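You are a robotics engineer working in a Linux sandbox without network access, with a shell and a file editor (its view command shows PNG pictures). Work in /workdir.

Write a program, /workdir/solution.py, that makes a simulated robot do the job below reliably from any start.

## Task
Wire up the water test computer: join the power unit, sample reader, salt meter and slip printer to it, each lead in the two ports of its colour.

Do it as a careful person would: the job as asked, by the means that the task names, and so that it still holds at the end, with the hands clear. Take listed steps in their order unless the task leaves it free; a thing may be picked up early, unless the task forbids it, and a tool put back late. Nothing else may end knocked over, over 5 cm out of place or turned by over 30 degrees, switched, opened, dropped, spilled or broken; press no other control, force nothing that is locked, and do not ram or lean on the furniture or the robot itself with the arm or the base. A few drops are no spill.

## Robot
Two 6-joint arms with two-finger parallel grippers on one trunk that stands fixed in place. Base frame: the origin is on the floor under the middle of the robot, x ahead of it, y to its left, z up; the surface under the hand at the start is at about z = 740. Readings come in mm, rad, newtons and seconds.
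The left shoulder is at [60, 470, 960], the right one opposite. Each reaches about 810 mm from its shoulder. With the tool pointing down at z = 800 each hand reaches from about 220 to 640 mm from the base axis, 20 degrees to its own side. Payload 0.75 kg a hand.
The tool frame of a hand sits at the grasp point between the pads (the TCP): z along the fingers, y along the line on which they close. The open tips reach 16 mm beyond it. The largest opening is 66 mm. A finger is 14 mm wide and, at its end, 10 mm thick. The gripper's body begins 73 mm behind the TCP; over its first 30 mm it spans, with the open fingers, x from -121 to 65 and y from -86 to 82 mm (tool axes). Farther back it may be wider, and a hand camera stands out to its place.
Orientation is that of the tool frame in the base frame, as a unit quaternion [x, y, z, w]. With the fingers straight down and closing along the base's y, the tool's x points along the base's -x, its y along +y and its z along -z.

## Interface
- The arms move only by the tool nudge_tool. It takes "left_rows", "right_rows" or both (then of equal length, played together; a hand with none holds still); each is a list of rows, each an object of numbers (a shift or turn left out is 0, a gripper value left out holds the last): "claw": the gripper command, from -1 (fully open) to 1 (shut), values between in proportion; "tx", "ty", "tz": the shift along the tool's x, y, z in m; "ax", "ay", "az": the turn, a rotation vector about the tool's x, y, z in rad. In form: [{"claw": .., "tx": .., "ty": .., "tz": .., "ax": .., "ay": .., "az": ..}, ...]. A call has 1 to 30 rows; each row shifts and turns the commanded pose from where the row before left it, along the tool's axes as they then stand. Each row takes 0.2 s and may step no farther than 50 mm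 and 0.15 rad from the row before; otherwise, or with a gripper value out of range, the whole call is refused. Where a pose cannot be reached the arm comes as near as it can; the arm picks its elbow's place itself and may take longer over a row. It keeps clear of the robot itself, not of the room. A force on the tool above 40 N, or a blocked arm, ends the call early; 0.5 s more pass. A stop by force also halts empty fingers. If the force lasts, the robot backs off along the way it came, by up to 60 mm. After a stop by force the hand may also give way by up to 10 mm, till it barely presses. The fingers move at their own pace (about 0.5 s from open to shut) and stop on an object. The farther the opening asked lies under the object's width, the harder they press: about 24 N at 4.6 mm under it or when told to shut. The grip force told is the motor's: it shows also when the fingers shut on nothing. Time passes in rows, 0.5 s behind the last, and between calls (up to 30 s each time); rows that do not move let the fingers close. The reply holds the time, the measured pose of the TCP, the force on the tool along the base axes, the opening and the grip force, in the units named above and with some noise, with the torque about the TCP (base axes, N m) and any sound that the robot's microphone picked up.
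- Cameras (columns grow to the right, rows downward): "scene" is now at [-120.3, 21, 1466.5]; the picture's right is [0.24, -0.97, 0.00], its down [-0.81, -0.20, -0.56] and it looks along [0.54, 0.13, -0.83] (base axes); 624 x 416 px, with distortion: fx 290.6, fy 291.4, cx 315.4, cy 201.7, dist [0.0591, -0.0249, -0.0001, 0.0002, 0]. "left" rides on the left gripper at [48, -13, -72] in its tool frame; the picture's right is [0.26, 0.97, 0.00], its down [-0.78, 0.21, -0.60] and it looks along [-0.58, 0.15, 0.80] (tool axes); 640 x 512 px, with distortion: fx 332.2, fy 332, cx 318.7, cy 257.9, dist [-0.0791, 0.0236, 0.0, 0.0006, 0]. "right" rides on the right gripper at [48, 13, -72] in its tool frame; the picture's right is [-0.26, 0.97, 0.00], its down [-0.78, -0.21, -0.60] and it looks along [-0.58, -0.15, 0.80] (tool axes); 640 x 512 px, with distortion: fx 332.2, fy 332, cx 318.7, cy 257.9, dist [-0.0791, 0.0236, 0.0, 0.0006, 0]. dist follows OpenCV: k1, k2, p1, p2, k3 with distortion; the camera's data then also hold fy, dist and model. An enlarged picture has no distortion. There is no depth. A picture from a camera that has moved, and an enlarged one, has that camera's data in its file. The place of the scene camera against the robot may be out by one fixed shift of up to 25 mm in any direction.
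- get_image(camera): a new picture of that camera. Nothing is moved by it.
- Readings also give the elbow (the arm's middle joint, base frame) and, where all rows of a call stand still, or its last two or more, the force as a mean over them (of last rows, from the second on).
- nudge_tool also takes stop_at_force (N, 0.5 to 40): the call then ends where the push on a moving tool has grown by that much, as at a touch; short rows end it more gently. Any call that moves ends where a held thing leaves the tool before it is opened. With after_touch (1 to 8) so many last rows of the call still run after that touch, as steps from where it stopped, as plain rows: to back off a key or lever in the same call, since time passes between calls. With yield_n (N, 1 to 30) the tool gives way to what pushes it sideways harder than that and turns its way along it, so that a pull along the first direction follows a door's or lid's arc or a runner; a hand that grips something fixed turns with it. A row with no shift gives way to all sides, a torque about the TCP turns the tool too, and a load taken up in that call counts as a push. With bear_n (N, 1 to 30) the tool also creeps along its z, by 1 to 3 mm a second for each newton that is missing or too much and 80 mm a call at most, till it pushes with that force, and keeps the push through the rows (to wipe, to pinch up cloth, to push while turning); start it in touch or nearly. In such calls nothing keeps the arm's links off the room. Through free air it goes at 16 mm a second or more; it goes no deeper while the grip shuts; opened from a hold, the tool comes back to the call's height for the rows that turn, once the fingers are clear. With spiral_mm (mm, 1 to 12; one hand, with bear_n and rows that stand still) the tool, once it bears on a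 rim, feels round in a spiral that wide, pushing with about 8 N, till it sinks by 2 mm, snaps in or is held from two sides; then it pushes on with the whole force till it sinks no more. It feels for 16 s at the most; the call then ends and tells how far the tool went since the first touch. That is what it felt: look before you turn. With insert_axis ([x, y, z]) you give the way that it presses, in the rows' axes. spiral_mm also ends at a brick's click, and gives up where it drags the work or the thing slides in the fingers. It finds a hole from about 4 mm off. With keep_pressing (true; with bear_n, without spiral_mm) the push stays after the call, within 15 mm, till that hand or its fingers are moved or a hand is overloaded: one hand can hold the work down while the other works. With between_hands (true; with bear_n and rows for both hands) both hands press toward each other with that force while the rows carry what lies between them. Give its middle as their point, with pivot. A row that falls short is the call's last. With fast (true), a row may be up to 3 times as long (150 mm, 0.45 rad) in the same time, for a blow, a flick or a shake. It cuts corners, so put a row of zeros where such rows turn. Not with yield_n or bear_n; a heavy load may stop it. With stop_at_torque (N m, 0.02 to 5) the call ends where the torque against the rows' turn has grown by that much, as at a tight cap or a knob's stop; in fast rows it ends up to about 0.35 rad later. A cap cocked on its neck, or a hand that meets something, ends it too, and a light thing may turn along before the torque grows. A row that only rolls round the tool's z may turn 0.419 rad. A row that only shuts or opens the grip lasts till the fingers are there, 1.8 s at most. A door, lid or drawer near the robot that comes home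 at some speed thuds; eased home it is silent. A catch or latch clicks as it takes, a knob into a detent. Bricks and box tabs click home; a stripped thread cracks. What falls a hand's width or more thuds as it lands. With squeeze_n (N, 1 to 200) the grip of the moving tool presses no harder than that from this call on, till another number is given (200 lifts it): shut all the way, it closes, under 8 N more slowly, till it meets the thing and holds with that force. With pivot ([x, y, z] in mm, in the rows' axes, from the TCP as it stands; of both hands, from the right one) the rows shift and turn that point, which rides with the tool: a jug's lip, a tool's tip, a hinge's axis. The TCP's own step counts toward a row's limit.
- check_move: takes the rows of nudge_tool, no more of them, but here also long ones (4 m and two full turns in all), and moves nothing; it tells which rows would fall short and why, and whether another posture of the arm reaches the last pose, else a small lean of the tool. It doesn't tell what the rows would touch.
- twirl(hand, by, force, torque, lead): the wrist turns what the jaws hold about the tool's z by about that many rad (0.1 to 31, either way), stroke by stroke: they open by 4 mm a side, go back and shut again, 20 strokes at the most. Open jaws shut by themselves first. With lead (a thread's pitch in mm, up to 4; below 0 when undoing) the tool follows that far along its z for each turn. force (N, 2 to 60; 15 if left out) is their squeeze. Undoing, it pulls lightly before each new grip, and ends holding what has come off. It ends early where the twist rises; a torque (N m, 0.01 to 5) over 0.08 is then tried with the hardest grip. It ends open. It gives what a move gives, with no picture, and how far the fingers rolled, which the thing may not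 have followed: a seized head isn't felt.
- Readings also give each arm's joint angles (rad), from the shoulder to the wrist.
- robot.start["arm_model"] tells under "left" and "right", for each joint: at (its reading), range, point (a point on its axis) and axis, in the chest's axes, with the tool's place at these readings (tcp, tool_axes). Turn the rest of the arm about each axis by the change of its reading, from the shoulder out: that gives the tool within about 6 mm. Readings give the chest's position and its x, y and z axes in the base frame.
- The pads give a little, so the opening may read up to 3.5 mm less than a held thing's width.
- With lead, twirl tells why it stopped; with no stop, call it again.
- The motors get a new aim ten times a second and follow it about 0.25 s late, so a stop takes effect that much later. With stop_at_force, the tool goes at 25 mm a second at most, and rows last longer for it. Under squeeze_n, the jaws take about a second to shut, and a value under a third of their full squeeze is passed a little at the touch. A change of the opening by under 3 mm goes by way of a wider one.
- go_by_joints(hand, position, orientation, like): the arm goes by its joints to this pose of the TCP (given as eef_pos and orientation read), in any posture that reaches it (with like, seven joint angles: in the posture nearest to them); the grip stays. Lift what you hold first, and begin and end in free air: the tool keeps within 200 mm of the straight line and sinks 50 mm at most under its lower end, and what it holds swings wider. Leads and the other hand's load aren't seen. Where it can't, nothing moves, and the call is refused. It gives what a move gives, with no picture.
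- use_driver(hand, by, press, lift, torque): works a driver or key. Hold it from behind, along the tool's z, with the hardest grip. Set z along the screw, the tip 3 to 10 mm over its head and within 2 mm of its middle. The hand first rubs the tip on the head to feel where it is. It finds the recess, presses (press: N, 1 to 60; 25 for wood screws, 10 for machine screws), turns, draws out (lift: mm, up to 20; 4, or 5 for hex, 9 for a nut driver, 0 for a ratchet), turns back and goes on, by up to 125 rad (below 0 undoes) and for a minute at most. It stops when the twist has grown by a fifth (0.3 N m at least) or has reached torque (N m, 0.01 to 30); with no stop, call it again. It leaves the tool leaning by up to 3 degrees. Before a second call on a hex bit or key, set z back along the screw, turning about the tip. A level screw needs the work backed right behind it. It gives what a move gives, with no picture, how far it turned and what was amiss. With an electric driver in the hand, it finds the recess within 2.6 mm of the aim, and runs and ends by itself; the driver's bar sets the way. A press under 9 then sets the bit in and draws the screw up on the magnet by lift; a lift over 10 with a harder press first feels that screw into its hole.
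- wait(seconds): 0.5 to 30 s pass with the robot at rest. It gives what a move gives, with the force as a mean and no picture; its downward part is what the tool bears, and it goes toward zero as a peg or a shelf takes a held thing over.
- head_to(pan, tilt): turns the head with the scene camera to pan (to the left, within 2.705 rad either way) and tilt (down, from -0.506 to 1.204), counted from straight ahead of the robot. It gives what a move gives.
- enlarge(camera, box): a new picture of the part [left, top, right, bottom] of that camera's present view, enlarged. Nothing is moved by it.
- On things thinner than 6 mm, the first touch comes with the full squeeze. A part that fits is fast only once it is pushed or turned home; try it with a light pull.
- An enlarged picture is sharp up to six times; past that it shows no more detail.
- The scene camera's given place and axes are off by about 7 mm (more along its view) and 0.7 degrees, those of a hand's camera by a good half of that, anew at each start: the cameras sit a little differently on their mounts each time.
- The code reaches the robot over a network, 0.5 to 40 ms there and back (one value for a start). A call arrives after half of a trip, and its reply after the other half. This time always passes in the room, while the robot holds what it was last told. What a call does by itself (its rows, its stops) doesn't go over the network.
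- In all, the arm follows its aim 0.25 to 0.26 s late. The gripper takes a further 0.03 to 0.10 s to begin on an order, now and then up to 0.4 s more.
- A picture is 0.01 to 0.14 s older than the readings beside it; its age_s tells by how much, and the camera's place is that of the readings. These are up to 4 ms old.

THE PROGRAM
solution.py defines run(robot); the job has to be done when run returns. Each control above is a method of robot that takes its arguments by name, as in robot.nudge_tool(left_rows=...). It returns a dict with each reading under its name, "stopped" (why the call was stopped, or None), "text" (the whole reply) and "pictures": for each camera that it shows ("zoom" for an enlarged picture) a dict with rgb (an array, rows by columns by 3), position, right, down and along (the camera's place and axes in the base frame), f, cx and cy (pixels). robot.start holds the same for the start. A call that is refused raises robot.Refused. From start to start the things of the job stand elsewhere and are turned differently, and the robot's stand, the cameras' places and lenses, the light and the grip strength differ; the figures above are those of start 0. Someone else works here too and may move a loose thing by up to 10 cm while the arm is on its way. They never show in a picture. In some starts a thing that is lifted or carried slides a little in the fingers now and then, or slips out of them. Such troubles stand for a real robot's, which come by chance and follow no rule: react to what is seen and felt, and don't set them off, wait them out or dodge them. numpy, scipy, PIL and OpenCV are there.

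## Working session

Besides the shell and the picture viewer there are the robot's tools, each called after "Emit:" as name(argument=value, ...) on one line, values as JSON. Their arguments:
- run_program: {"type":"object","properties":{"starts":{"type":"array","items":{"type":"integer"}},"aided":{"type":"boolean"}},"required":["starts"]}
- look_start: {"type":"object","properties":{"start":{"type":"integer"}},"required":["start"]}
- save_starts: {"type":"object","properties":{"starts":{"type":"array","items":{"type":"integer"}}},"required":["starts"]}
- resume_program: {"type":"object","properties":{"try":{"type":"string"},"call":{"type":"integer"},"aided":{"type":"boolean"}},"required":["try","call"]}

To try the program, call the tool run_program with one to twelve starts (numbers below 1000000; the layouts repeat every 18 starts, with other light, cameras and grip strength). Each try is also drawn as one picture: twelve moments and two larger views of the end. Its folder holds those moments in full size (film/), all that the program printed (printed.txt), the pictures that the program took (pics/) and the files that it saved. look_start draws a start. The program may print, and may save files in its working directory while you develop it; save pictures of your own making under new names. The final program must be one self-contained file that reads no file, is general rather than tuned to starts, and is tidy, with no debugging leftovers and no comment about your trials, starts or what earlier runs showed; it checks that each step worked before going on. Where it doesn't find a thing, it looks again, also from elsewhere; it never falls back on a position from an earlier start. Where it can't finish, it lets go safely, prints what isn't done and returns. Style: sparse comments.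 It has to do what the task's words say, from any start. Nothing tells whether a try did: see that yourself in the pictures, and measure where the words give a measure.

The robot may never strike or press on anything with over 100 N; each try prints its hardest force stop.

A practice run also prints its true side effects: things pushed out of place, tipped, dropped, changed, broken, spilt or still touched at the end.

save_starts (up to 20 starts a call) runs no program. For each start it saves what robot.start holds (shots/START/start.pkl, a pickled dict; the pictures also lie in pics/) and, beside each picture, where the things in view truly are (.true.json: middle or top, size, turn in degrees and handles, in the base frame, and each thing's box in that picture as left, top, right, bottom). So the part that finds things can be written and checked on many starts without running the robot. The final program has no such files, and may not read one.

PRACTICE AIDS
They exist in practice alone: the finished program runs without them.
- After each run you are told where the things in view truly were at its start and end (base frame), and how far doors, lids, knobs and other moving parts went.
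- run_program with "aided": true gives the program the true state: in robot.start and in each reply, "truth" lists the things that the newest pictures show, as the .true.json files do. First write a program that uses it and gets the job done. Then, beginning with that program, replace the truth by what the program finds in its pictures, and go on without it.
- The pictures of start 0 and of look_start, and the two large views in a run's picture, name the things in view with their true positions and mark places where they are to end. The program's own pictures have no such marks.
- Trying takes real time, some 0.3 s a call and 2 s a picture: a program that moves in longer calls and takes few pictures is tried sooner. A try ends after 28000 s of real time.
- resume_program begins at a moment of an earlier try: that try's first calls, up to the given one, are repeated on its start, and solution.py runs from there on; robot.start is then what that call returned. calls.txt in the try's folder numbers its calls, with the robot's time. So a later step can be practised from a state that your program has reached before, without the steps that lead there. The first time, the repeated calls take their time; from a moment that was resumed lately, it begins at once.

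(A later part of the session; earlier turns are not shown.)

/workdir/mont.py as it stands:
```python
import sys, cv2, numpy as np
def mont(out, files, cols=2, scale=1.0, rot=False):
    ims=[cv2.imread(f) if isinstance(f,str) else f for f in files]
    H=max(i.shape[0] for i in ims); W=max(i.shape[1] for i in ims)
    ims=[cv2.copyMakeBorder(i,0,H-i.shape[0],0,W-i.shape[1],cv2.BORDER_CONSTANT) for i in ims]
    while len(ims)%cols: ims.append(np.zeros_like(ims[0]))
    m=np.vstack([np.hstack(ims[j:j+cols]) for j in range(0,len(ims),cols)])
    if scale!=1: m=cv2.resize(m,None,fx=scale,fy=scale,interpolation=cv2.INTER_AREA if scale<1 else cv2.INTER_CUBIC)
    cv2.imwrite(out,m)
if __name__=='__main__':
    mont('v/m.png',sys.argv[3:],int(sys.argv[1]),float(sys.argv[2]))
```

View /workdir/v/m.png

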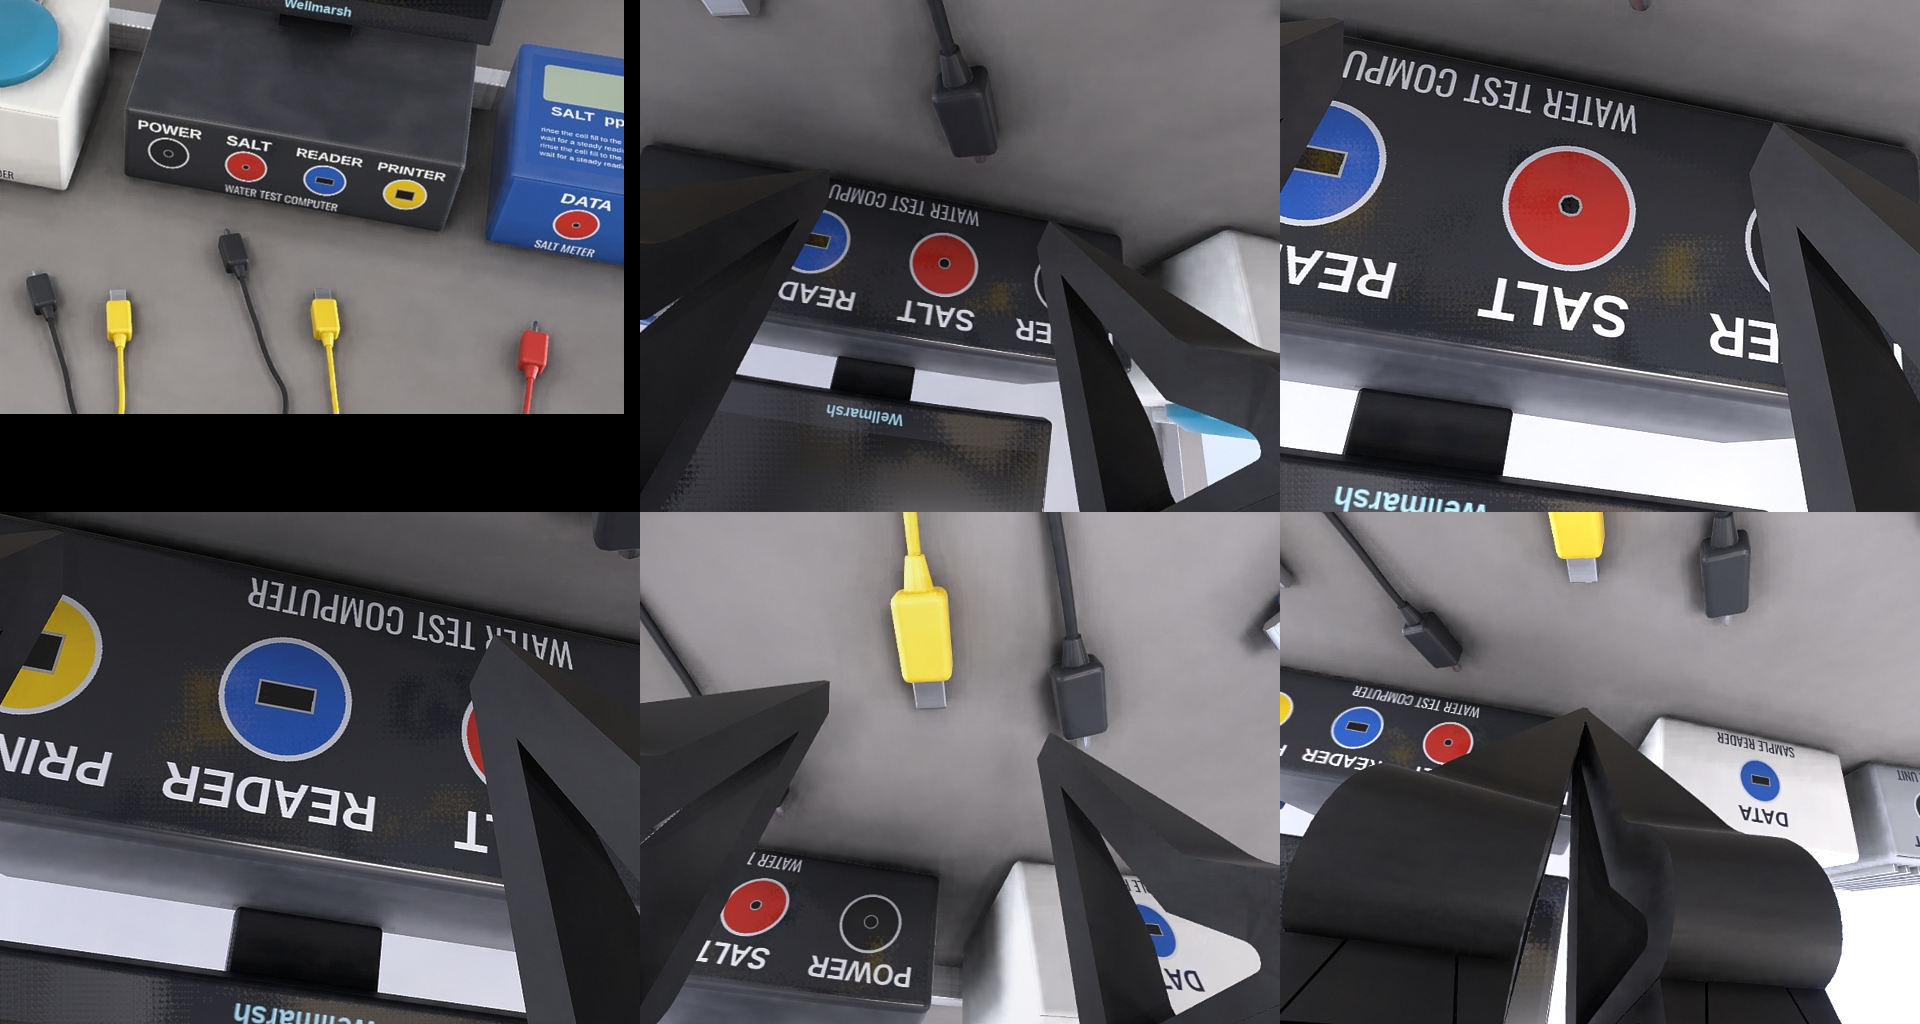

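```bash
cd /workdir; cat > kin.py <<'EOF'
import numpy as np
from scipy.spatial.transform import Rotation as Rot
def ori(yaw, tilt):
    y, t = np.radians(yaw), np.radians(tilt)
    z = np.array([np.sin(t)*np.cos(y), np.sin(t)*np.sin(y), -np.cos(t)])
    yy = np.array([-np.sin(y), np.cos(y), 0])
    return np.column_stack([np.cross(yy, z), yy, z])
J6=[0,1,3,4,5,6]
class Kin:
    def __init__(s, start, h):
        m=start['arm_model'][h]
        s.at=np.array(m['at'])[J6]; s.ax=np.array(m['axis'])[J6]; s.ax/=np.linalg.norm(s.ax,axis=1)[:,None]
        c=np.array([0,0,960.])
        s.pt=np.array(m['point'])[J6]+c; s.tcp=np.array(m['tcp'])+c
        s.R=Rot.from_matrix(np.array(m['tool_axes']).T).as_matrix(); s.rng=np.array(m['range'])[J6]
    def fk(s,q):
        R=np.eye(3); t=np.zeros(3); A=[];P=[]
        for i in range(6):
            A.append(R@s.ax[i]); P.append(R@s.pt[i]+t)
            Ri=Rot.from_rotvec(s.ax[i]*(q[i]-s.at[i])).as_matrix()
            t=R@(s.pt[i]-Ri@s.pt[i])+t; R=R@Ri
        p=R@s.tcp+t; A=np.array(A);P=np.array(P)
        return p,R@s.R,np.vstack([np.cross(A,p-P).T,A.T])
    def ik(s,p,R,q):
        q=np.array(q,float)
        for i in range(60):
            p0,R0,J=s.fk(q)
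            e=np.r_[p-p0,200*Rot.from_matrix(R@R0.T).as_rotvec()]
            J[3:]*=200
            if np.linalg.norm(e)<1e-3: break
            d=J.T@np.linalg.solve(J@J.T+np.eye(6)*4,e)
            q=np.clip(q+d*min(1,0.3/np.abs(d).max()),s.rng[:,0],s.rng[:,1])
        return q,np.linalg.norm(e)
EOF
cat > solution.py <<'EOF'
import sys; sys.path.insert(0,'/workdir')
import numpy as np, pickle, os, time
from scipy.spatial.transform import Rotation as Rot
from kin import *
np.set_printoptions(suppress=True, linewidth=200, precision=1)
def rows(p0, R0, p1, R1, step=30, ang=0.12, claw=None):
    rv = Rot.from_matrix(R0.T @ R1).as_rotvec()
    n = max(1, int(np.ceil(np.linalg.norm(p1-p0)/step)), int(np.ceil(np.linalg.norm(rv)/ang)))
    out = []
    for i in range(n):
        R = R0 @ Rot.from_rotvec(rv*i/n).as_matrix()
        d = R.T @ (p1-p0)/n/1000
        r = dict(tx=d[0], ty=d[1], tz=d[2], ax=rv[0]/n, ay=rv[1]/n, az=rv[2]/n)
        r = {k: float(v) for k, v in r.items()}
        if claw is not None: r['claw'] = claw
        out.append(r)
    return out

def run(robot):
    s = robot.start
    K={h:Kin(s,h) for h in ('left','right')}
    cmd = {h: (np.array(s[h+'_eef_pos']), Rot.from_quat(s[h+'_orientation']).as_matrix()) for h in ('left', 'right')}
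    log = []
    def rep(h,r,tag):
        p,R=cmd[h]
        q=np.array(r[h+'_joint angles'])[J6]
        qc,e=K[h].ik(p,R,q)
        pm=np.array(r[h+'_eef_pos']); Rm=Rot.from_quat(r[h+'_orientation']).as_matrix()
        J=K[h].fk(q)[2]; J[:3]/=1000
        tau=J.T@np.r_[r[h+'_ft_force'],r[h+'_torque']]
        print(tag, r['clock'], 'p', pm, 'err', pm-p, 'qc-q', (qc-q)*1000, 'tau', np.round(tau,2).tolist(), r['stopped'])
        log.append((h,p,R,r))
        return qc
    def go(h, p, R, claw=None, tag=''):
        p = np.array(p, float)
        r = robot.nudge_tool(**{h+'_rows': rows(*cmd[h], p, R, claw=claw)})
        cmd[h] = (p, R)
        return rep(h,r,tag)
    go('right', [330, -300, 1050], ori(0, 0))
    h='left'
    go(h, [400, 200, 900], ori(0, 25))
    qc=go(h, [430, 200, 820], ori(0, 25))
    for i in range(4):
        rep(h,robot.wait(seconds=2),'wait')
    for ax in (2,1):
      for sg in (-1,1):
        for i in range(7):
            p=cmd[h][0].copy(); p[ax]+=2*sg
            go(h,p,cmd[h][1],tag=f'ax{ax} {sg}')
    # dither
    for amp in (10,20):
        p0,R0=cmd[h]; qc=K[h].ik(p0,R0,qc)[0]
        rr=[]; cur=(p0,R0)
        for k in range(9):
            a=amp*(-1)**k*(1-k/8)/1000
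            p,R,_=K[h].fk(qc+a)
            rr+=rows(*cur,p,R); cur=(p,R)
        r=robot.nudge_tool(left_rows=rr); cmd[h]=cur; rep(h,r,'dither')
    r=robot.go_by_joints(hand=h,position=[430,250,830],orientation=Rot.from_matrix(ori(0,25)).as_quat().tolist()); cmd[h]=(np.array([430,250,830.]),ori(0,25)); rep(h,r,'gbj')
    go(h,*cmd[h],tag='zero')
    pickle.dump(log, open('log.pkl', 'wb'))
EOF
```

```text
(no output)
```

Emit:
run_program(starts=[0])

```text
start 0: the program ran to its end; ended at 43 s after 39 calls; force stops 0; side effects: none; picture: runs/003_start0/film.png
truly, at the start (base frame, mm): blue lead middle [258.0, 400.0, 743.0]; blue plug middle [399.0, 420.0, 747.0], turned -115.0 degrees; blue plug middle [335.0, 280.0, 747.0], turned -115.0 degrees; black lead middle [325.0, 88.0, 743.0]; black plug middle [395.0, 211.0, 747.0], turned -60.0 degrees; black plug middle [469.0, 77.0, 747.0], turned -66.0 degrees; yellow lead middle [286.0, 43.0, 744.0]; yellow plug middle [386.0, 149.0, 747.0], turned -75.0 degrees; yellow plug middle [424.0, -1.0, 747.0], turned -76.0 degrees; red lead middle [306.0, -227.0, 743.0]; red plug middle [431.0, -154.0, 747.0], turned -92.0 degrees; red plug middle [426.0, -308.0, 747.0], turned -92.0 degrees; sample reader middle [578.0, 295.0, 791.0], turned -90.0 degrees; salt meter middle [605.0, -172.0, 780.0], turned -90.0 degrees; test computer middle [605.0, 50.0, 877.0], turned -90.0 degrees
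truly, at the end (base frame, mm): blue lead middle [258.0, 400.0, 743.0]; blue plug middle [399.0, 420.0, 747.0], turned -115.0 degrees; blue plug middle [335.0, 280.0, 747.0], turned -115.0 degrees; black lead middle [325.0, 88.0, 743.0]; black plug middle [395.0, 211.0, 747.0], turned -60.0 degrees; black plug middle [469.0, 77.0, 747.0], turned -66.0 degrees; yellow lead middle [286.0, 43.0, 744.0]; yellow plug middle [386.0, 149.0, 747.0], turned -75.0 degrees; yellow plug middle [424.0, -1.0, 747.0], turned -76.0 degrees; red lead middle [306.0, -227.0, 743.0]; red plug middle [431.0, -154.0, 747.0], turned -92.0 degrees; red plug middle [426.0, -308.0, 747.0], turned -92.0 degrees; sample reader middle [578.0, 295.0, 791.0], turned -90.0 degrees; power unit middle [575.0, 454.0, 783.0], turned -83.0 degrees; test computer middle [605.0, 50.0, 877.0], turned -90.0 degrees; slip printer middle [601.0, -317.0, 805.0], turned -87.0 degrees
 4. ] tau [-0.7, 3.22, 3.33, 0.29, 0.79, -0.05] None
ax1 -1 27.4 p [427.  200.  810.4] err [-3.   4.  -9.6] qc-q [  3.7 -14.9 -10.3  -1.2   9.    5.3] tau [-0.7, 2.75, 2.94, 0.19, 0.68, -0.08] None
ax1 -1 28.1 p [427.8 197.9 811.9] err [-2.2  3.9 -8.1] qc-q [  5.4 -11.6  -9.4  -0.8   8.7   4.7] tau [-0.42, 2.39, 3.15, 0.22, 0.84, -0.12] None
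ax1 -1 28.8 p [428.2 196.1 813.2] err [-1.8  4.1 -6.8] qc-q [  6.   -8.3 -11.4  -1.4  10.5   6. ] tau [-0.69, 1.99, 2.97, 0.14, 0.88, -0.12] None
ax1 -1 29.6 p [428.  193.6 814.7] err [-2.   3.6 -5.3] qc-q [  4.5  -4.9 -10.6  -2.    8.2   7.2] tau [-0.65, 2.45, 3.45, 0.25, 1.02, -0.08] None
ax1 -1 30.3 p [429.  191.1 816.7] err [-1.   3.1 -3.3] qc-q [ 6.1 -1.5 -9.7 -2.5  8.   6.4] tau [-0.72, 2.05, 3.85, 0.29, 1.34, -0.07] None
ax1 -1 31.0 p [429.2 188.7 818.4] err [-0.8  2.7 -1.6] qc-q [ 5.6  1.9 -8.9 -2.1  6.7  7.6] tau [-0.88, 2.27, 4.24, 0.31, 1.52, -0.08] None
ax1 1 31.8 p [429.3 188.6 818.6] err [-0.7  0.6 -1.4] qc-q [ 2.1 -1.5 -0.7 -3.5  3.   6.4] tau [0.1, 0.26, 0.12, 0.1, 0.04, 0.02] None
ax1 1 32.5 p [429.3 188.6 818.6] err [-0.7 -1.4 -1.4] qc-q [-1.5 -4.9  5.4 -5.  -0.8  5.2] tau [0.39, -0.28, -1.36, -0.03, -0.54, 0.05] None
ax1 1 33.2 p [430.6 190.3 818.2] err [ 0.6 -1.7 -1.8] qc-q [-1.  -8.3  9.6 -6.4 -2.5  4. ] tau [0.31, -0.83, -3.02, -0.28, -1.1, 0.06] None
ax1 1 34.0 p [430.  193.1 816.3] err [ 0.  -0.9 -3.7] qc-q [  0.4 -11.6   6.6  -6.8  -1.3   2.7] tau [1.16, -0.62, -3.5, -0.14, -1.6, 0.08] None
ax1 1 34.7 p [430.8 194.4 816. ] err [ 0.8 -1.6 -4. ] qc-q [  0.7 -14.9  12.7  -8.2  -3.    3.3] tau [0.79, -0.81, -3.42, -0.22, -1.43, 0.09] None
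ax1 1 35.4 p [429.5 197.5 813.6] err [-0.5 -0.5 -6.4] qc-q [  0.1 -18.2   8.7  -7.5  -1.7   2. ] tau [1.22, -0.06, -3.41, -0.03, -1.69, 0.14] None
ax1 1 36.2 p [429.2 199.8 812.6] err [-0.8 -0.2 -7.4] qc-q [  0.4 -20.5   8.7  -8.9  -2.4   2.6] tau [0.93, 0.51, -3.45, -0.1, -1.8, 0.12] None
dither 38.5 p [429.6 200.5 812.5] err [-0.4  0.5 -7.5] qc-q [  1.4 -20.5   5.7  -3.9  -0.4   0.6] tau [0.33, 1.04, -1.31, -0.05, -0.89, 0.02] None
dither 41.5 p [427.  200.4 812.4] err [-3.   0.4 -7.6] qc-q [ -1.6 -16.5   0.7  -8.9  -2.4   7.6] tau [-0.14, 2.29, 1.41, 0.19, 0.02, 0.01] None
gbj 42.4 p [425.6 251.8 814.7] err [ -4.4   1.8 -15.3] qc-q [ -4.6 -39.3   4.3  -1.5  -6.5  -7.4] tau [0.55, 1.01, -3.35, -0.14, -1.7, 0.11] None
zero 43.1 p [425.1 252.3 814.5] err [ -4.9   2.3 -15.5] qc-q [ -3.6 -37.3   1.3  -1.5  -4.5  -5.4] tau [1.07, 0.51, -3.97, -0.11, -2.0, 0.14] None
```

```bash
cd /workdir; cat $(ls -d runs/* | tail -1)/printed.txt | head -20
```

```text
 2.2 p [ 332.2 -298.3 1045.8] err [ 2.2  1.7 -4.2] qc-q [  1.7 -20.1   7.9  -4.6  -4.4   1.8] tau [0.04, -0.36, -4.52, -0.03, -2.42, 0.01] None
 4.3 p [399.2 198.3 908.1] err [-0.8 -1.7  8.1] qc-q [ -0.1  19.1   0.7 -11.7  -3.   10. ] tau [0.17, -2.25, -2.55, -0.28, -0.52, 0.06] None
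 5.5 p [425.6 200.9 822.9] err [-4.4  0.9  2.9] qc-q [ -3.6  16.5 -15.3  -4.9  -0.4   2.6] tau [-0.53, 0.22, 4.04, 0.45, 2.34, 0.03] None
wait 8.0 p [426.8 200.4 822.6] err [-3.2  0.4  2.6] qc-q [ -3.6  13.5 -12.3  -3.9   1.6   0.6] tau [-0.08, -0.21, 2.98, 0.43, 1.8, 0.07] None
wait 10.5 p [427.3 200.  822.8] err [-2.7  0.   2.8] qc-q [ -3.6  13.5 -10.3  -3.9   1.6   0.6] tau [-0.06, -0.65, 1.79, 0.22, 1.28, 0.02] None
wait 13.0 p [427.7 199.8 822.9] err [-2.3 -0.2  2.9] qc-q [-1.6 11.5 -8.3 -3.9  1.6  0.6] tau [-0.26, -1.25, 1.32, 0.15, 1.19, 0.06] None
wait 15.6 p [427.9 200.  822.9] err [-2.1  0.   2.9] qc-q [-1.6 11.5 -8.3 -1.9  2.6  0.6] tau [-0.12, -0.86, 1.27, 0.19, 1.0, 0.05] None
ax2 -1 16.3 p [428.1 199.9 821.8] err [-1.9 -0.1  3.8] qc-q [-1.6 12.1 -7.4 -4.8 -2.   1.4] tau [-0.15, -1.12, 1.25, 0.16, 1.24, 0.05] None
ax2 -1 17.0 p [428.4 200.  819.6] err [-1.6  0.   3.6] qc-q [-1.6 11.7 -4.6 -7.8 -2.6  7.2] tau [-0.39, -0.61, 2.26, 0.3, 1.65, 0.08] None
ax2 -1 17.8 p [429.2 200.  817.5] err [-0.8  0.   3.5] qc-q [ 0.4 11.4 -3.8 -5.9 -2.1  7.1] tau [-0.03, -0.35, 2.38, 0.38, 1.54, 0.09] None
ax2 -1 18.5 p [429.7 200.1 815.2] err [-0.3  0.1  3.2] qc-q [ 1.4  9.1 -3.  -6.   0.4  8.1] tau [0.02, -0.62, 2.23, 0.32, 1.51, 0.04] None
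ax2 -1 19.2 p [429.9 200.  815.2] err [-0.1  0.   5.2] qc-q [ 1.4 13.8 -2.3 -9.2 -4.  12.2] tau [-0.65, -0.72, 1.98, 0.18, 1.54, 0.05] None
ax2 -1 20.0 p [430.4 199.7 813. ] err [ 0.4 -0.3  5. ] qc-q [ 1.4 13.5 -1.7 -6.5 -1.4  6.3] tau [-0.33, -1.67, 0.27, 0.05, 0.85, 0.08] None
ax2 -1 20.7 p [430.5 199.7 809.7] err [ 0.5 -0.3  3.7] qc-q [ 1.4  9.3 -0.  -5.9 -1.8  7.5] tau [-0.63, -1.22, 1.16, 0.08, 1.24, 0.05] None
ax2 1 21.5 p [430.4 199.6 809.6] err [ 0.4 -0.4  1.6] qc-q [ 1.4  4.5 -0.7 -2.5  2.6  1.3] tau [-0.12, -0.02, 1.57, 0.09, 0.79, -0.06] None
ax2 1 22.2 p [429.8 199.6 809.8] err [-0.2 -0.4 -0.2] qc-q [ 1.4 -0.2 -1.3 -2.2  5.  -1.8] tau [-0.01, 0.81, 1.1, 0.08, 0.09, -0.06] None
ax2 1 22.9 p [429.1 200.  809.3] err [-0.9  0.  -2.7] qc-q [ 0.4 -4.9 -2.  -3.   5.4 -0.9] tau [-0.36, 0.97, 0.85, -0.02, 0.01, -0.07] None
ax2 1 23.7 p [428.5 200.5 809.2] err [-1.5  0.5 -4.8] qc-q [ 0.4 -9.6 -2.8 -2.9  4.9  0.1] tau [-0.18, 1.7, 1.91, 0.18, 0.3, -0.04] None
ax2 1 24.4 p [427.8 201.3 808.9] err [-2.2  1.3 -7.1] qc-q [  0.4 -14.3  -3.6  -4.8   6.4   5.2] tau [0.17, 2.0, 1.19, 0.19, -0.21, -0.01] None
ax2 1 25.1 p [427.4 201.9 808.8] err [-2.6  1.9 -9.2] qc-q [  0.4 -18.9  -2.4  -2.8   5.    1.4] tau [-0.34, 2.96, 1.47, 0.1, -0.18, -0.05] None
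```

```bash
cd /workdir; cat > ctl.py <<'EOF'
import numpy as np, pickle
from scipy.spatial.transform import Rotation as Rot
from kin import *
np.set_printoptions(suppress=True, linewidth=200, precision=1)
def rows(p0, R0, p1, R1, step=30, ang=0.12, claw=None, n=1):
    rv = Rot.from_matrix(R0.T @ R1).as_rotvec()
    n = max(n, int(np.ceil(np.linalg.norm(p1-p0)/step)), int(np.ceil(np.linalg.norm(rv)/ang)))
    out = []
    for i in range(n):
        R = R0 @ Rot.from_rotvec(rv*i/n).as_matrix()
        d = R.T @ (p1-p0)/n/1000
        r = dict(tx=d[0], ty=d[1], tz=d[2], ax=rv[0]/n, ay=rv[1]/n, az=rv[2]/n)
        r = {k: float(v) for k, v in r.items()}
        if claw is not None: r['claw'] = claw
        out.append(r)
    return out
LOG=[]
class Arm:
    def __init__(s, robot, h):
        s.robot=robot; s.h=h; s.k=Kin(robot.start,h); s.read(robot.start); s.cmd=(s.p,s.R); s.qc=s.q.copy()
        s.b=np.array([3,16,9,6,4,6])/1000
    def read(s,r):
        h=s.h; s.r=r
        s.p=np.array(r[h+'_eef_pos']); s.R=Rot.from_quat(r[h+'_orientation']).as_matrix()
        s.qr=np.array(r[h+'_joint angles'])[J6]; s.q=s.k.ik(s.p,s.R,s.qr)[0]
        s.F=np.array(r[h+'_ft_force']); s.w=r[h+'_width']
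    def send(s,rr,tag='',**kw):
        q0=s.q
        r=s.robot.nudge_tool(**{s.h+'_rows':rr},**kw); s.read(r)
        s.qc=s.k.ik(*s.cmd,s.q)[0]
        LOG.append(dict(h=s.h,q0=q0,qc=s.qc,q=s.q,qr=s.qr,r=r,tag=tag,cmd=s.cmd))
        return r
    def raw(s,p,R,claw=None,n=1,tag='',**kw):
        p=np.array(p,float); rr=rows(*s.cmd,p,R,claw=claw,n=n); s.cmd=(p,R)
        return s.send(rr,tag,**kw)
    def go(s,p,R,claw=None,it=1,tol=0.8,tag=''):
        p=np.array(p,float); qt,e=s.k.ik(p,R,s.q)
        for i in range(it):
            d=qt-s.q; off=s.qc-s.q
            lead=np.where((off*d>0)&(np.abs(off)>0.6*s.b)&(np.abs(d)<0.05),off,s.b*np.sign(d))
            qc=np.where(np.abs(d)>0.001,qt+lead,s.q+0.7*off)
            s.raw(*s.k.fk(qc)[:2],claw=claw,tag=tag)
            er=s.p-p
            print(f'{tag} {i} err',er,np.degrees(Rot.from_matrix(s.R@R.T).as_rotvec()),'dq',(qt-s.q)*1e3,'off',(s.qc-s.q)*1e3,'F',s.F,s.r['stopped'])
            if np.linalg.norm(er)<tol: break
    def grip(s,c):
        return s.send([{'claw':c}],'grip')
EOF
cat > solution.py <<'EOF'
import sys; sys.path.insert(0,'/workdir')
from ctl import *
def run(robot):
    L,Rr=Arm(robot,'left'),Arm(robot,'right')
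    Rr.go([330,-300,1050],ori(0,0))
    def pic(c='left'):
        r=robot.get_image(camera=c); LOG.append(dict(pic=r,tag='pic')); 
        print([ (t['name'],t['centre'],t.get('yaw'),t.get('tilt')) for t in r['truth'] if t['name']=='yellow plug'])
    for tilt,pos,yaw in ((15,[386,149],15),):
        R=ori(yaw,tilt); c=np.array(pos+[747.])
        L.go(c-R[:,2]*9+[0,0,50],R,claw=-0.2,it=3,tag='pre'); pic()
        L.go(c-R[:,2]*9+[0,0,15],R,it=3,tag='pre2'); pic()
        L.go(c-R[:,2]*9+[0,0,2],R,it=2,tag='down'); pic()
        L.go(c-R[:,2]*9+[0,0,-3],R,it=1,tag='down'); pic()
        L.grip(1); print(L.w, L.r['left_finger_force']); pic()
        L.go(L.p+[0,0,40],R,tag='lift'); pic()
        R=ori(0,tilt)
        L.go([470,80,790],R,it=4,tag='port'); pic()
        L.go([490,80,785],R,it=4,tag='port'); pic()
        robot.enlarge(camera='scene', box=[310, 120, 414, 190])
    pickle.dump(LOG, open('log.pkl', 'wb'))
EOF
```

```text
(no output)
```

Emit:
run_program(starts=[0], aided=true)

```text
start 0: the program ran to its end; ended at 20 s after 29 calls; force stops 1, the hardest at 44 N; side effects: none; picture: runs/004_start0/film.png
truly, at the start (base frame, mm): blue lead middle [258.0, 400.0, 743.0]; blue plug middle [399.0, 420.0, 747.0], turned -115.0 degrees; blue plug middle [335.0, 280.0, 747.0], turned -115.0 degrees; black lead middle [325.0, 88.0, 743.0]; black plug middle [395.0, 211.0, 747.0], turned -60.0 degrees; black plug middle [469.0, 77.0, 747.0], turned -66.0 degrees; yellow lead middle [286.0, 43.0, 744.0]; yellow plug middle [386.0, 149.0, 747.0], turned -75.0 degrees; yellow plug middle [424.0, -1.0, 747.0], turned -76.0 degrees; red lead middle [306.0, -227.0, 743.0]; red plug middle [431.0, -154.0, 747.0], turned -92.0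 degrees; red plug middle [426.0, -308.0, 747.0], turned -92.0 degrees; sample reader middle [578.0, 295.0, 791.0], turned -90.0 degrees; salt meter middle [605.0, -172.0, 780.0], turned -90.0 degrees; test computer middle [605.0, 50.0, 877.0], turned -90.0 degrees
truly, at the end (base frame, mm): blue lead middle [258.0, 400.0, 743.0]; blue plug middle [399.0, 420.0, 747.0], turned -115.0 degrees; blue plug middle [335.0, 280.0, 747.0], turned -115.0 degrees; black lead middle [325.0, 88.0, 743.0]; black plug middle [395.0, 211.0, 747.0], turned -60.0 degrees; black plug middle [469.0, 77.0, 747.0], turned -66.0 degrees; yellow lead middle [287.0, 43.0, 744.0]; yellow plug middle [388.0, 146.0, 747.0], turned -78.0 degrees; yellow plug middle [424.0, -1.0, 747.0], turned -76.0 degrees; red lead middle [306.0, -227.0, 743.0]; red plug middle [431.0, -154.0, 747.0], turned -92.0 degrees; red plug middle [426.0, -308.0, 747.0], turned -92.0 degrees; test computer middle [605.0, 50.0, 877.0], turned -90.0 degrees; sample reader middle [578.0, 295.0, 791.0], turned -90.0 degrees; salt meter middle [605.0, -172.0, 780.0], turned -90.0 degrees; slip printer middle [601.0, -317.0, 805.0], turned -87.0 degrees
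', [386.0, 149.0, 747.0], -75.0, 90), ('yellow plug', [424.0, -1.0, 747.0], -76.0, 90)]
down 0 err [ 0.6 -0.8  1.2] [0.1 0.3 0.1] dq [  1.1  -0.7   8.4  -9.8 -10.2   9.6] off [  6.6  15.3  -0.6 -15.8 -14.2  15.6] F [-7.6 10.   5.2] None
down 1 err [ 0.1 -2.4 -0.6] [-0.3 -0.6 -0.2] dq [ -5.2  -2.3  -0.2  12.8   9.5 -13.7] off [ 1.4  9.1  8.8 -3.  -4.6  1.9] F [ 3.8 -4.9  4.4] None
[('yellow plug', [386.0, 149.0, 747.0], -75.0, 90), ('yellow plug', [424.0, -1.0, 747.0], -76.0, 90)]
down 0 err [-0.4 -2.2  4. ] [-0.2 -0.3 -0.5] dq [-4.3  9.7 -2.2  2.1  0.2  3.8] off [-7.3 25.7  4.8  8.1 -2.2 -2.2] F [-9.   7.3 11.6] None
[('yellow plug', [386.0, 149.0, 747.0], -75.0, 90), ('yellow plug', [424.0, -1.0, 747.0], -76.0, 90)]
27.1 0.1
[('yellow plug', [388.0, 146.0, 747.0], -78.0, 90), ('yellow plug', [424.0, -1.0, 747.0], -76.0, 90)]
lift 0 err [-0.2  1.8  7.9] [0.8 0.1 0.3] dq [ -0.8  14.3   7.5  -2.2 -34.4   4.6] off [ -3.8  -1.7  16.5   3.8 -30.4  -1.4] F [ 4.8 -5.8 -7.2] None
[('yellow plug', [388.0, 146.0, 747.0], -78.0, 90), ('yellow plug', [424.0, -1.0, 747.0], -76.0, 90)]
port 0 err [-3.6  0.3 10.8] [ 0.  -0.4 -0.1] dq [ -6.5  30.2 -20.5   6.4  -6.5  -6.2] off [ -9.5  46.2 -29.5  12.4  -2.5 -12.2] F [-13.   13.8   0.9] None
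port 1 err [ 2.2 -0.9  0.3] [ 0.2  0.1 -0.1] dq [  1.3  -9.3  19.7  -0.5 -13.6   6. ] off [ -8.2  36.9  -9.8  11.9 -16.1  -6.1] F [-14.6  14.5   1.6] None
port 2 err [-1.3 -1.3  3.2] [-0.2  0.2  0.1] dq [-1.7  6.   0.7 -6.7 -5.7  1.1] off [  1.3 -10.    9.7   2.2 -21.8   7.1] F [ 16.6 -16.1  -4.9] None
port 3 err [ 0.2 -0.6  2.2] [-0.2 -0.5 -0.1] dq [-1.8  7.2 -7.7  6.5  8.8 -4.3] off [ -4.8  23.2  -1.6   0.5 -13.    2.8] F [ 4.9 -5.7  0.4] None
[('yellow plug', [388.0, 146.0, 747.0], -78.0, 90), ('yellow plug', [424.0, -1.0, 747.0], -76.0, 90)]
port 0 err [ 0.6  0.7 10.6] [ 0.1 -0.1 -0.2] dq [  1.   17.8   3.3  -1.3 -20.8   9.8] off [ -3.8  33.8  -5.7   4.7 -16.8   3.8] F [-16.1  15.1   2. ] None
port 1 err [-0.7  0.9 -0.1] [ 0.5 -0.1 -0.1] dq [-2.   0.4 -1.3  7.2 -4.9 -3.2] off [  1.   34.1   7.7   1.2 -21.7   0.7] F [ 3.7 -3.   4.3] None
port 2 err [ 0.4 -0.8 -0.3] [ 0.1 -0.3 -0.2] dq [-2.1 -2.4  2.8  6.3  1.1 -1.3] off [ -5.1  21.1  -6.2  12.3 -20.6  -7.3] F [-10.7  11.    1.6] None
port 3 err [-1.2  3.2  0.1] [0.5 0.6 0.3] dq [  2.7   1.6  -0.9  -3.5 -15.3   2. ] off [ -2.5 -14.4   8.1   8.8 -11.3  -5.3] F [ 12.5 -13.7  -7. ] None
[('yellow plug', [388.0, 146.0, 747.0], -78.0, 90), ('yellow plug', [424.0, -1.0, 747.0], -76.0, 90)]
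```

```bash
cd /workdir; d=$(ls -d runs/* | tail -1); head -14 $d/printed.txt; python3 mont.py 3 0.9 $(ls $d/pics/*.png | tail -n +4)
```

```text
 0 err [-0.2 -1.1 -1.2] [0.2 0.5 0. ] dq [ 7.4 -0.8 -3.2 -7.6 -0.7  7.8] off [  4.4 -16.8   5.8  -7.8  -4.7   1.8] F [11.8  7.5  6.3] None
pre 0 err [-4.6  4.8 -4.4] [0.8 0.6 0.1] dq [ -1.6  -1.  -15.9   1.   -2.1  -3.2] off [ 1.4 15.  -6.9 -5.  -6.1  2.8] F [-5.9  7.7  3.6] None
pre 1 err [-1.9  0.8 -2.6] [ 0.1  0.3 -0. ] dq [-0.8 -2.5 -5.7 -2.8  4.2  0.5] off [ -3.8 -18.5 -12.5   3.2  -1.9  -5.5] F [-1.7  1.7 -5.6] None
pre 2 err [ 0.9 -1.2  0.7] [-0.1 -0.1 -0.1] dq [ 0.  -1.2  5.2 -0.7 -1.3  1.9] off [ -1.8 -19.7  -7.4  -6.7   2.7  -2.4] F [-3.4  3.1 -6.6] None
[('yellow plug', [386.0, 149.0, 747.0], -75.0, 90), ('yellow plug', [424.0, -1.0, 747.0], -76.0, 90)]
pre2 0 err [ 0.1  0.7 -1.7] [0.  0.2 0.3] dq [ 1.8 -4.3  1.3 -2.2 -0.1 -2.1] off [ 0.5 11.7 10.3 -8.8 -4.1  3.9] F [ 2.1 -3.7  5.2] None
pre2 1 err [ 0.1  1.2 -3.2] [ 0.4  0.1 -0.7] dq [ 1.1 -7.1 -0.7  4.   3.3  9.8] off [  4.1 -23.1   9.7  -4.8   0.5   3.8] F [  7.4 -10.2  -4.7] None
pre2 2 err [-0.6  1.9 -3.4] [0.3 0.2 0.2] dq [ 1.4 -6.5 -2.2  1.9  1.7 -4.5] off [  5.5 -29.6   5.2   7.9   5.7  -0.6] F [ 8.7 -9.9 -6.3] None
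[('yellow plug', [386.0, 149.0, 747.0], -75.0, 90), ('yellow plug', [424.0, -1.0, 747.0], -76.0, 90)]
down 0 err [ 0.6 -0.8  1.2] [0.1 0.3 0.1] dq [  1.1  -0.7   8.4  -9.8 -10.2   9.6] off [  6.6  15.3  -0.6 -15.8 -14.2  15.6] F [-7.6 10.   5.2] None
down 1 err [ 0.1 -2.4 -0.6] [-0.3 -0.6 -0.2] dq [ -5.2  -2.3  -0.2  12.8   9.5 -13.7] off [ 1.4  9.1  8.8 -3.  -4.6  1.9] F [ 3.8 -4.9  4.4] None
[('yellow plug', [386.0, 149.0, 747.0], -75.0, 90), ('yellow plug', [424.0, -1.0, 747.0], -76.0, 90)]
down 0 err [-0.4 -2.2  4. ] [-0.2 -0.3 -0.5] dq [-4.3  9.7 -2.2  2.1  0.2  3.8] off [-7.3 25.7  4.8  8.1 -2.2 -2.2] F [-9.   7.3 11.6] None
[('yellow plug', [386.0, 149.0, 747.0], -75.0, 90), ('yellow plug', [424.0, -1.0, 747.0], -76.0, 90)]
```

View /workdir/v/m.png

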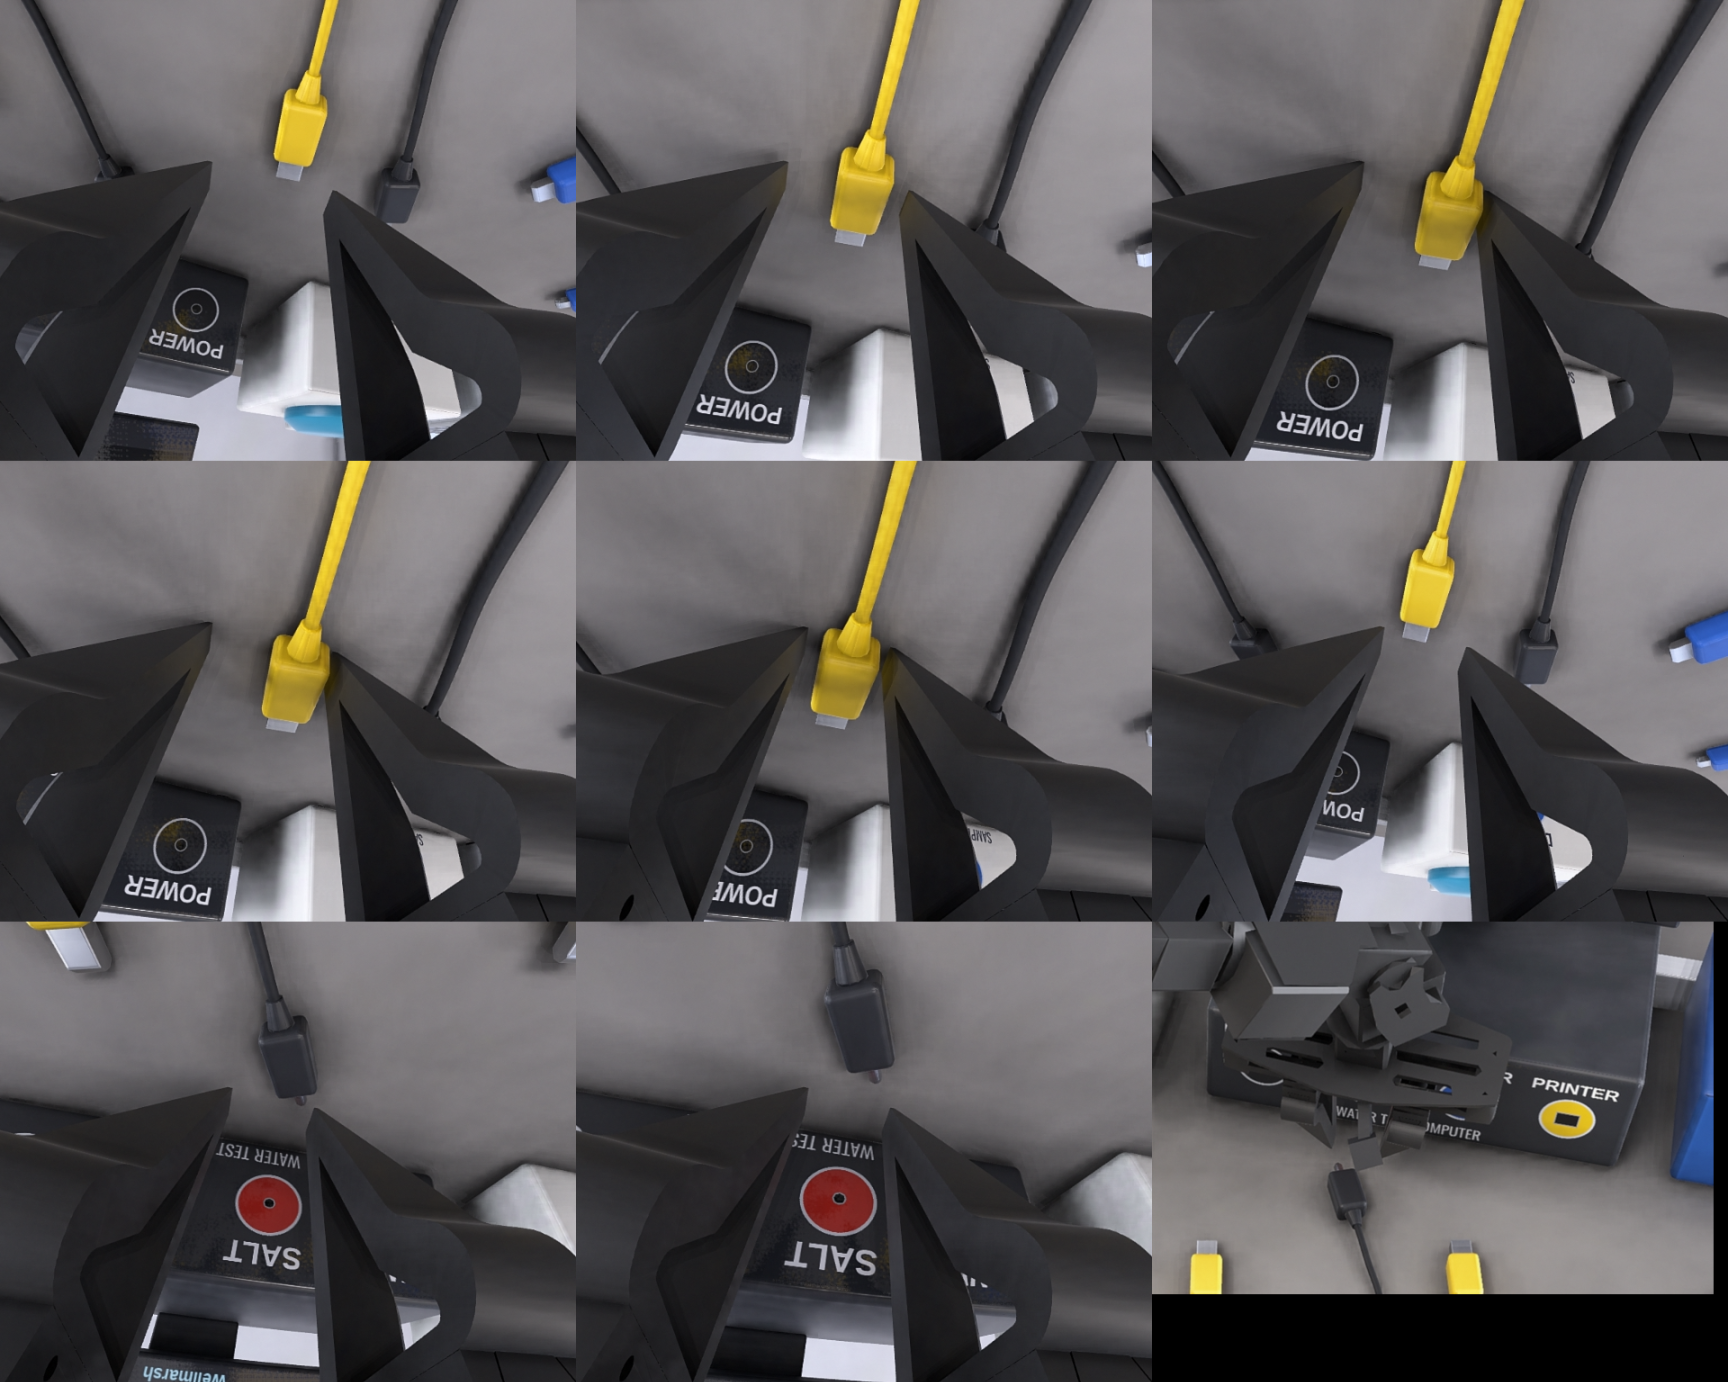

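```bash
cd /workdir; cat > an1.py <<'EOF'
from ctl import *
L=pickle.load(open('runs/004_start0/log.pkl','rb'))
st=pickle.load(open('shots/0/start.pkl','rb')); K=Kin(st,'left')
for e in L:
    if e['tag']=='grip': print({k:v for k,v in e['r'].items() if k.startswith('left') or k in('stopped','clock')}); print(e['r']['text'][:300])
D=[]
for e in L:
    if e['tag']=='grip': break
    if 'qc' in e and e['h']=='left': D.append((e['qc'],e['q'],e['r'])); print((e['q']-e['qr'])*1e3, K.fk(e['qr'])[0]-e['r']['left_eef_pos'])
for h,p,R,r in pickle.load(open('runs/003_start0/log.pkl','rb')):
    if h=='left':
        q=np.array(r['left_joint angles'])[J6]; D.append((K.ik(p,R,q)[0],q,r))
np.set_printoptions(precision=2)
for mode in ('F','FT','Fw'):
    X=[];Y=[]
    for qc,q,r in D:
        J=K.fk(q)[2]; J[:3]/=1000
        F=np.array(r['left_ft_force']);T=np.array(r['left_torque'])
        tau=J.T@np.r_[F,T*(mode=='FT')]
        if mode=='Fw': tau=J.T@np.r_[F,-T]
        X.append(np.r_[qc-q,1]);Y.append(tau)
    X=np.array(X);Y=np.array(Y); c=np.linalg.lstsq(X,Y,rcond=None)[0]
    print(mode); print(c.T, (Y-X@c).std(0), Y.std(0))
EOF
python3 an1.py
```

```text
{'stopped': 'stopped in row 1 (left hand): the force on the tool passed its limit at 44 N (the readings are from after the stop); the commanded pose is now the measured one', 'clock': 12.1, 'left_eef_pos': [382.7, 151.5, 756.2], 'left_orientation': [-0.129, 0.983, 0.023, 0.127], 'left_ft_force': [-3.0, 3.8, -0.8], 'left_mean force': [-11.08, 11.16, 15.55], 'left_torque': [-0.32, -0.16, -0.15], 'left_width': 27.1, 'left_finger_force': 0.1, 'left_joint angles': [0.883, 0.634, 0.0, 1.747, -0.377, 0.7, 1.426], 'left_elbow': [201.2, 299.8, 1169.0], "left joints allow a turn about the tool's z of": [4.363, -1.571]}
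clock: 12.1
left_eef_pos: [382.7, 151.5, 756.2]
left_orientation: [-0.129, 0.983, 0.023, 0.127]
left_ft_force: [-3.0, 3.8, -0.8]
left_mean force: [-11.08, 11.16, 15.55]
left_torque: [-0.32, -0.16, -0.15]
left_width: 27.1
left_finger_force: 0.1
left_joint angles: [0.883, 0.634, 0.0, 1.747, -0.377, 0.
[ 0.1  0.7  0.7 -2.8  1.4  2.7] [ 0.1 -0.7  0.4]
[-0.7  1.1 -0.6  0.1  0.1 -1. ] [-0.2 -0.2  0.4]
[ 0.5 -0.1  2.6 -2.1 -1.4  1.6] [ 0.4 -0.5  0.5]
[ 0.7 -1.4  0.6  1.7  1.8 -1.2] [ 0.5  0.  -0.4]
[ 1.5  0.4  0.5 -1.5 -0.6  0.9] [0.4 0.3 0.2]
[-0.9 -0.2  0.1  0.6  1.  -0.8] [-0.1 -0.4 -0. ]
[-0.6  1.3 -1.9  3.6  3.  -3.1] [ 0.1 -0.2  0.3]
[ 0.7 -1.2 -0.3  2.   0.3 -0.9] [ 0.2  0.5 -0.5]
[-0.1 -1.3  3.   0.6 -1.7 -1.7] [ 0.5 -0.4  0.1]
F
[[ -76.92   -5.61   57.27  -18.23   -4.17  -24.77    0.16]
 [  39.32  -91.23 -154.67  -35.57   76.54   59.3    -0.7 ]
 [  24.09   15.08 -295.18   61.82   33.04  145.51   -0.15]
 [ -11.61   -0.52  -24.7     5.82    8.17   13.82    0.02]
 [  13.79   31.1  -130.04   44.13  -11.41   64.86    0.06]
 [   0.      0.01   -0.05    0.02   -0.01    0.02    0.  ]] [0.33 0.79 1.32 0.13 0.6  0.  ] [0.66 1.92 2.77 0.24 1.38 0.  ]
FT
[[ -68.39   -5.88   56.44   -6.91   18.43  -19.72    0.13]
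 [  41.58  -88.53 -152.99  -35.34   29.93   54.9    -0.56]
 [  26.35   17.78 -293.5    62.05  -13.57  141.11   -0.01]
 [ -15.85   -1.01  -25.05   -6.19    0.31    9.37    0.01]
 [  12.31   33.87 -127.8    42.41  -64.21   59.44    0.22]
 [  -4.03   -0.7    -0.4   -10.63   -6.48   -4.53   -0.01]] [0.26 0.66 1.19 0.12 0.46 0.03] [0.56 1.69 2.62 0.22 1.3  0.07]
Fw
[[ -85.45   -5.34   58.11  -29.56  -26.76  -29.83    0.2 ]
 [  37.06  -93.93 -156.35  -35.8   123.15   63.71   -0.84]
 [  21.83   12.38 -296.86   61.59   79.64  149.91   -0.29]
 [  -7.38   -0.02  -24.34   17.82   16.02   18.28    0.03]
 [  15.28   28.33 -132.27   45.85   41.38   70.28   -0.09]
 [   4.04    0.72    0.3    10.66    6.47    4.57    0.01]] [0.41 0.94 1.46 0.15 0.77 0.03] [0.79 2.16 2.95 0.29 1.55 0.07]
```

```bash
cd /workdir; python3 - <<'EOF'
s=open('ctl.py').read()
s=s.replace("""        s.qc=s.k.ik(*s.cmd,s.q)[0]
""","""        if 'commanded pose is now the measured' in (r['stopped'] or ''): s.cmd=(s.p,s.R)
        s.qc=s.k.ik(*s.cmd,s.q)[0]
""")
open('ctl.py','w').write(s)
EOF
cat > solution.py <<'EOF'
import sys; sys.path.insert(0,'/workdir')
from ctl import *
def run(robot):
    L,Rr=Arm(robot,'left'),Arm(robot,'right')
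    Rr.go([330,-330,1000],ori(0,0)); L.go([330,330,1000],ori(0,0))
    P=[]
    def pic(A,tag,box=None):
        r=robot.enlarge(camera=A.h,box=box) if box else robot.get_image(camera=A.h)
        P.append(dict(tag=tag,h=A.h,pic=list(r['pictures'].values())[0],p=A.p,R=A.R,w=A.w,truth=r.get('truth')))
    T=robot.start['truth']
    for A,y in ((L,470),(Rr,-330)):
        A.go([330,y,900],ori(0,-25))
        for c in (-1,-0.3,0.4):
            A.grip(c); A.send([{}]); pic(A,'finger',[140,100,500,388])
        pic(A,'fingerfull'); A.grip(-1)
    for A,name,i in ((L,'blue',0),(L,'black',0),(L,'yellow',0),(Rr,'red',0)):
        t=[t for t in T if t['name']==name+' plug'][i]; c=np.array(t['centre']); 
        for yaw,tilt in ((0,-30),(70 if A is Rr else -70,15)):
            R=ori(t['yaw']+90+yaw,tilt)
            A.go(c+R@[-20,0,-35]+[0,0,60],R)
            A.go(c+R@[-20,0,-35]+[0,0,10],R,it=2)
            p=robot.get_image(camera=A.h)['pictures'][A.h]
            d=c-p['position']; u=p['cx']+p['f']*(d@p['right'])/(d@p['along']); v=p['cy']+p['f']*(d@p['down'])/(d@p['along'])
            u=int(np.clip(u,125,515)); v=int(np.clip(v,100,412))
            pic(A,name,[u-125,v-100,u+125,v+100])
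            A.go(A.p+[0,0,50],R)
    pickle.dump(LOG, open('log.pkl', 'wb')); pickle.dump(P, open('P.pkl', 'wb'))
EOF
```

```text
(no output)
```

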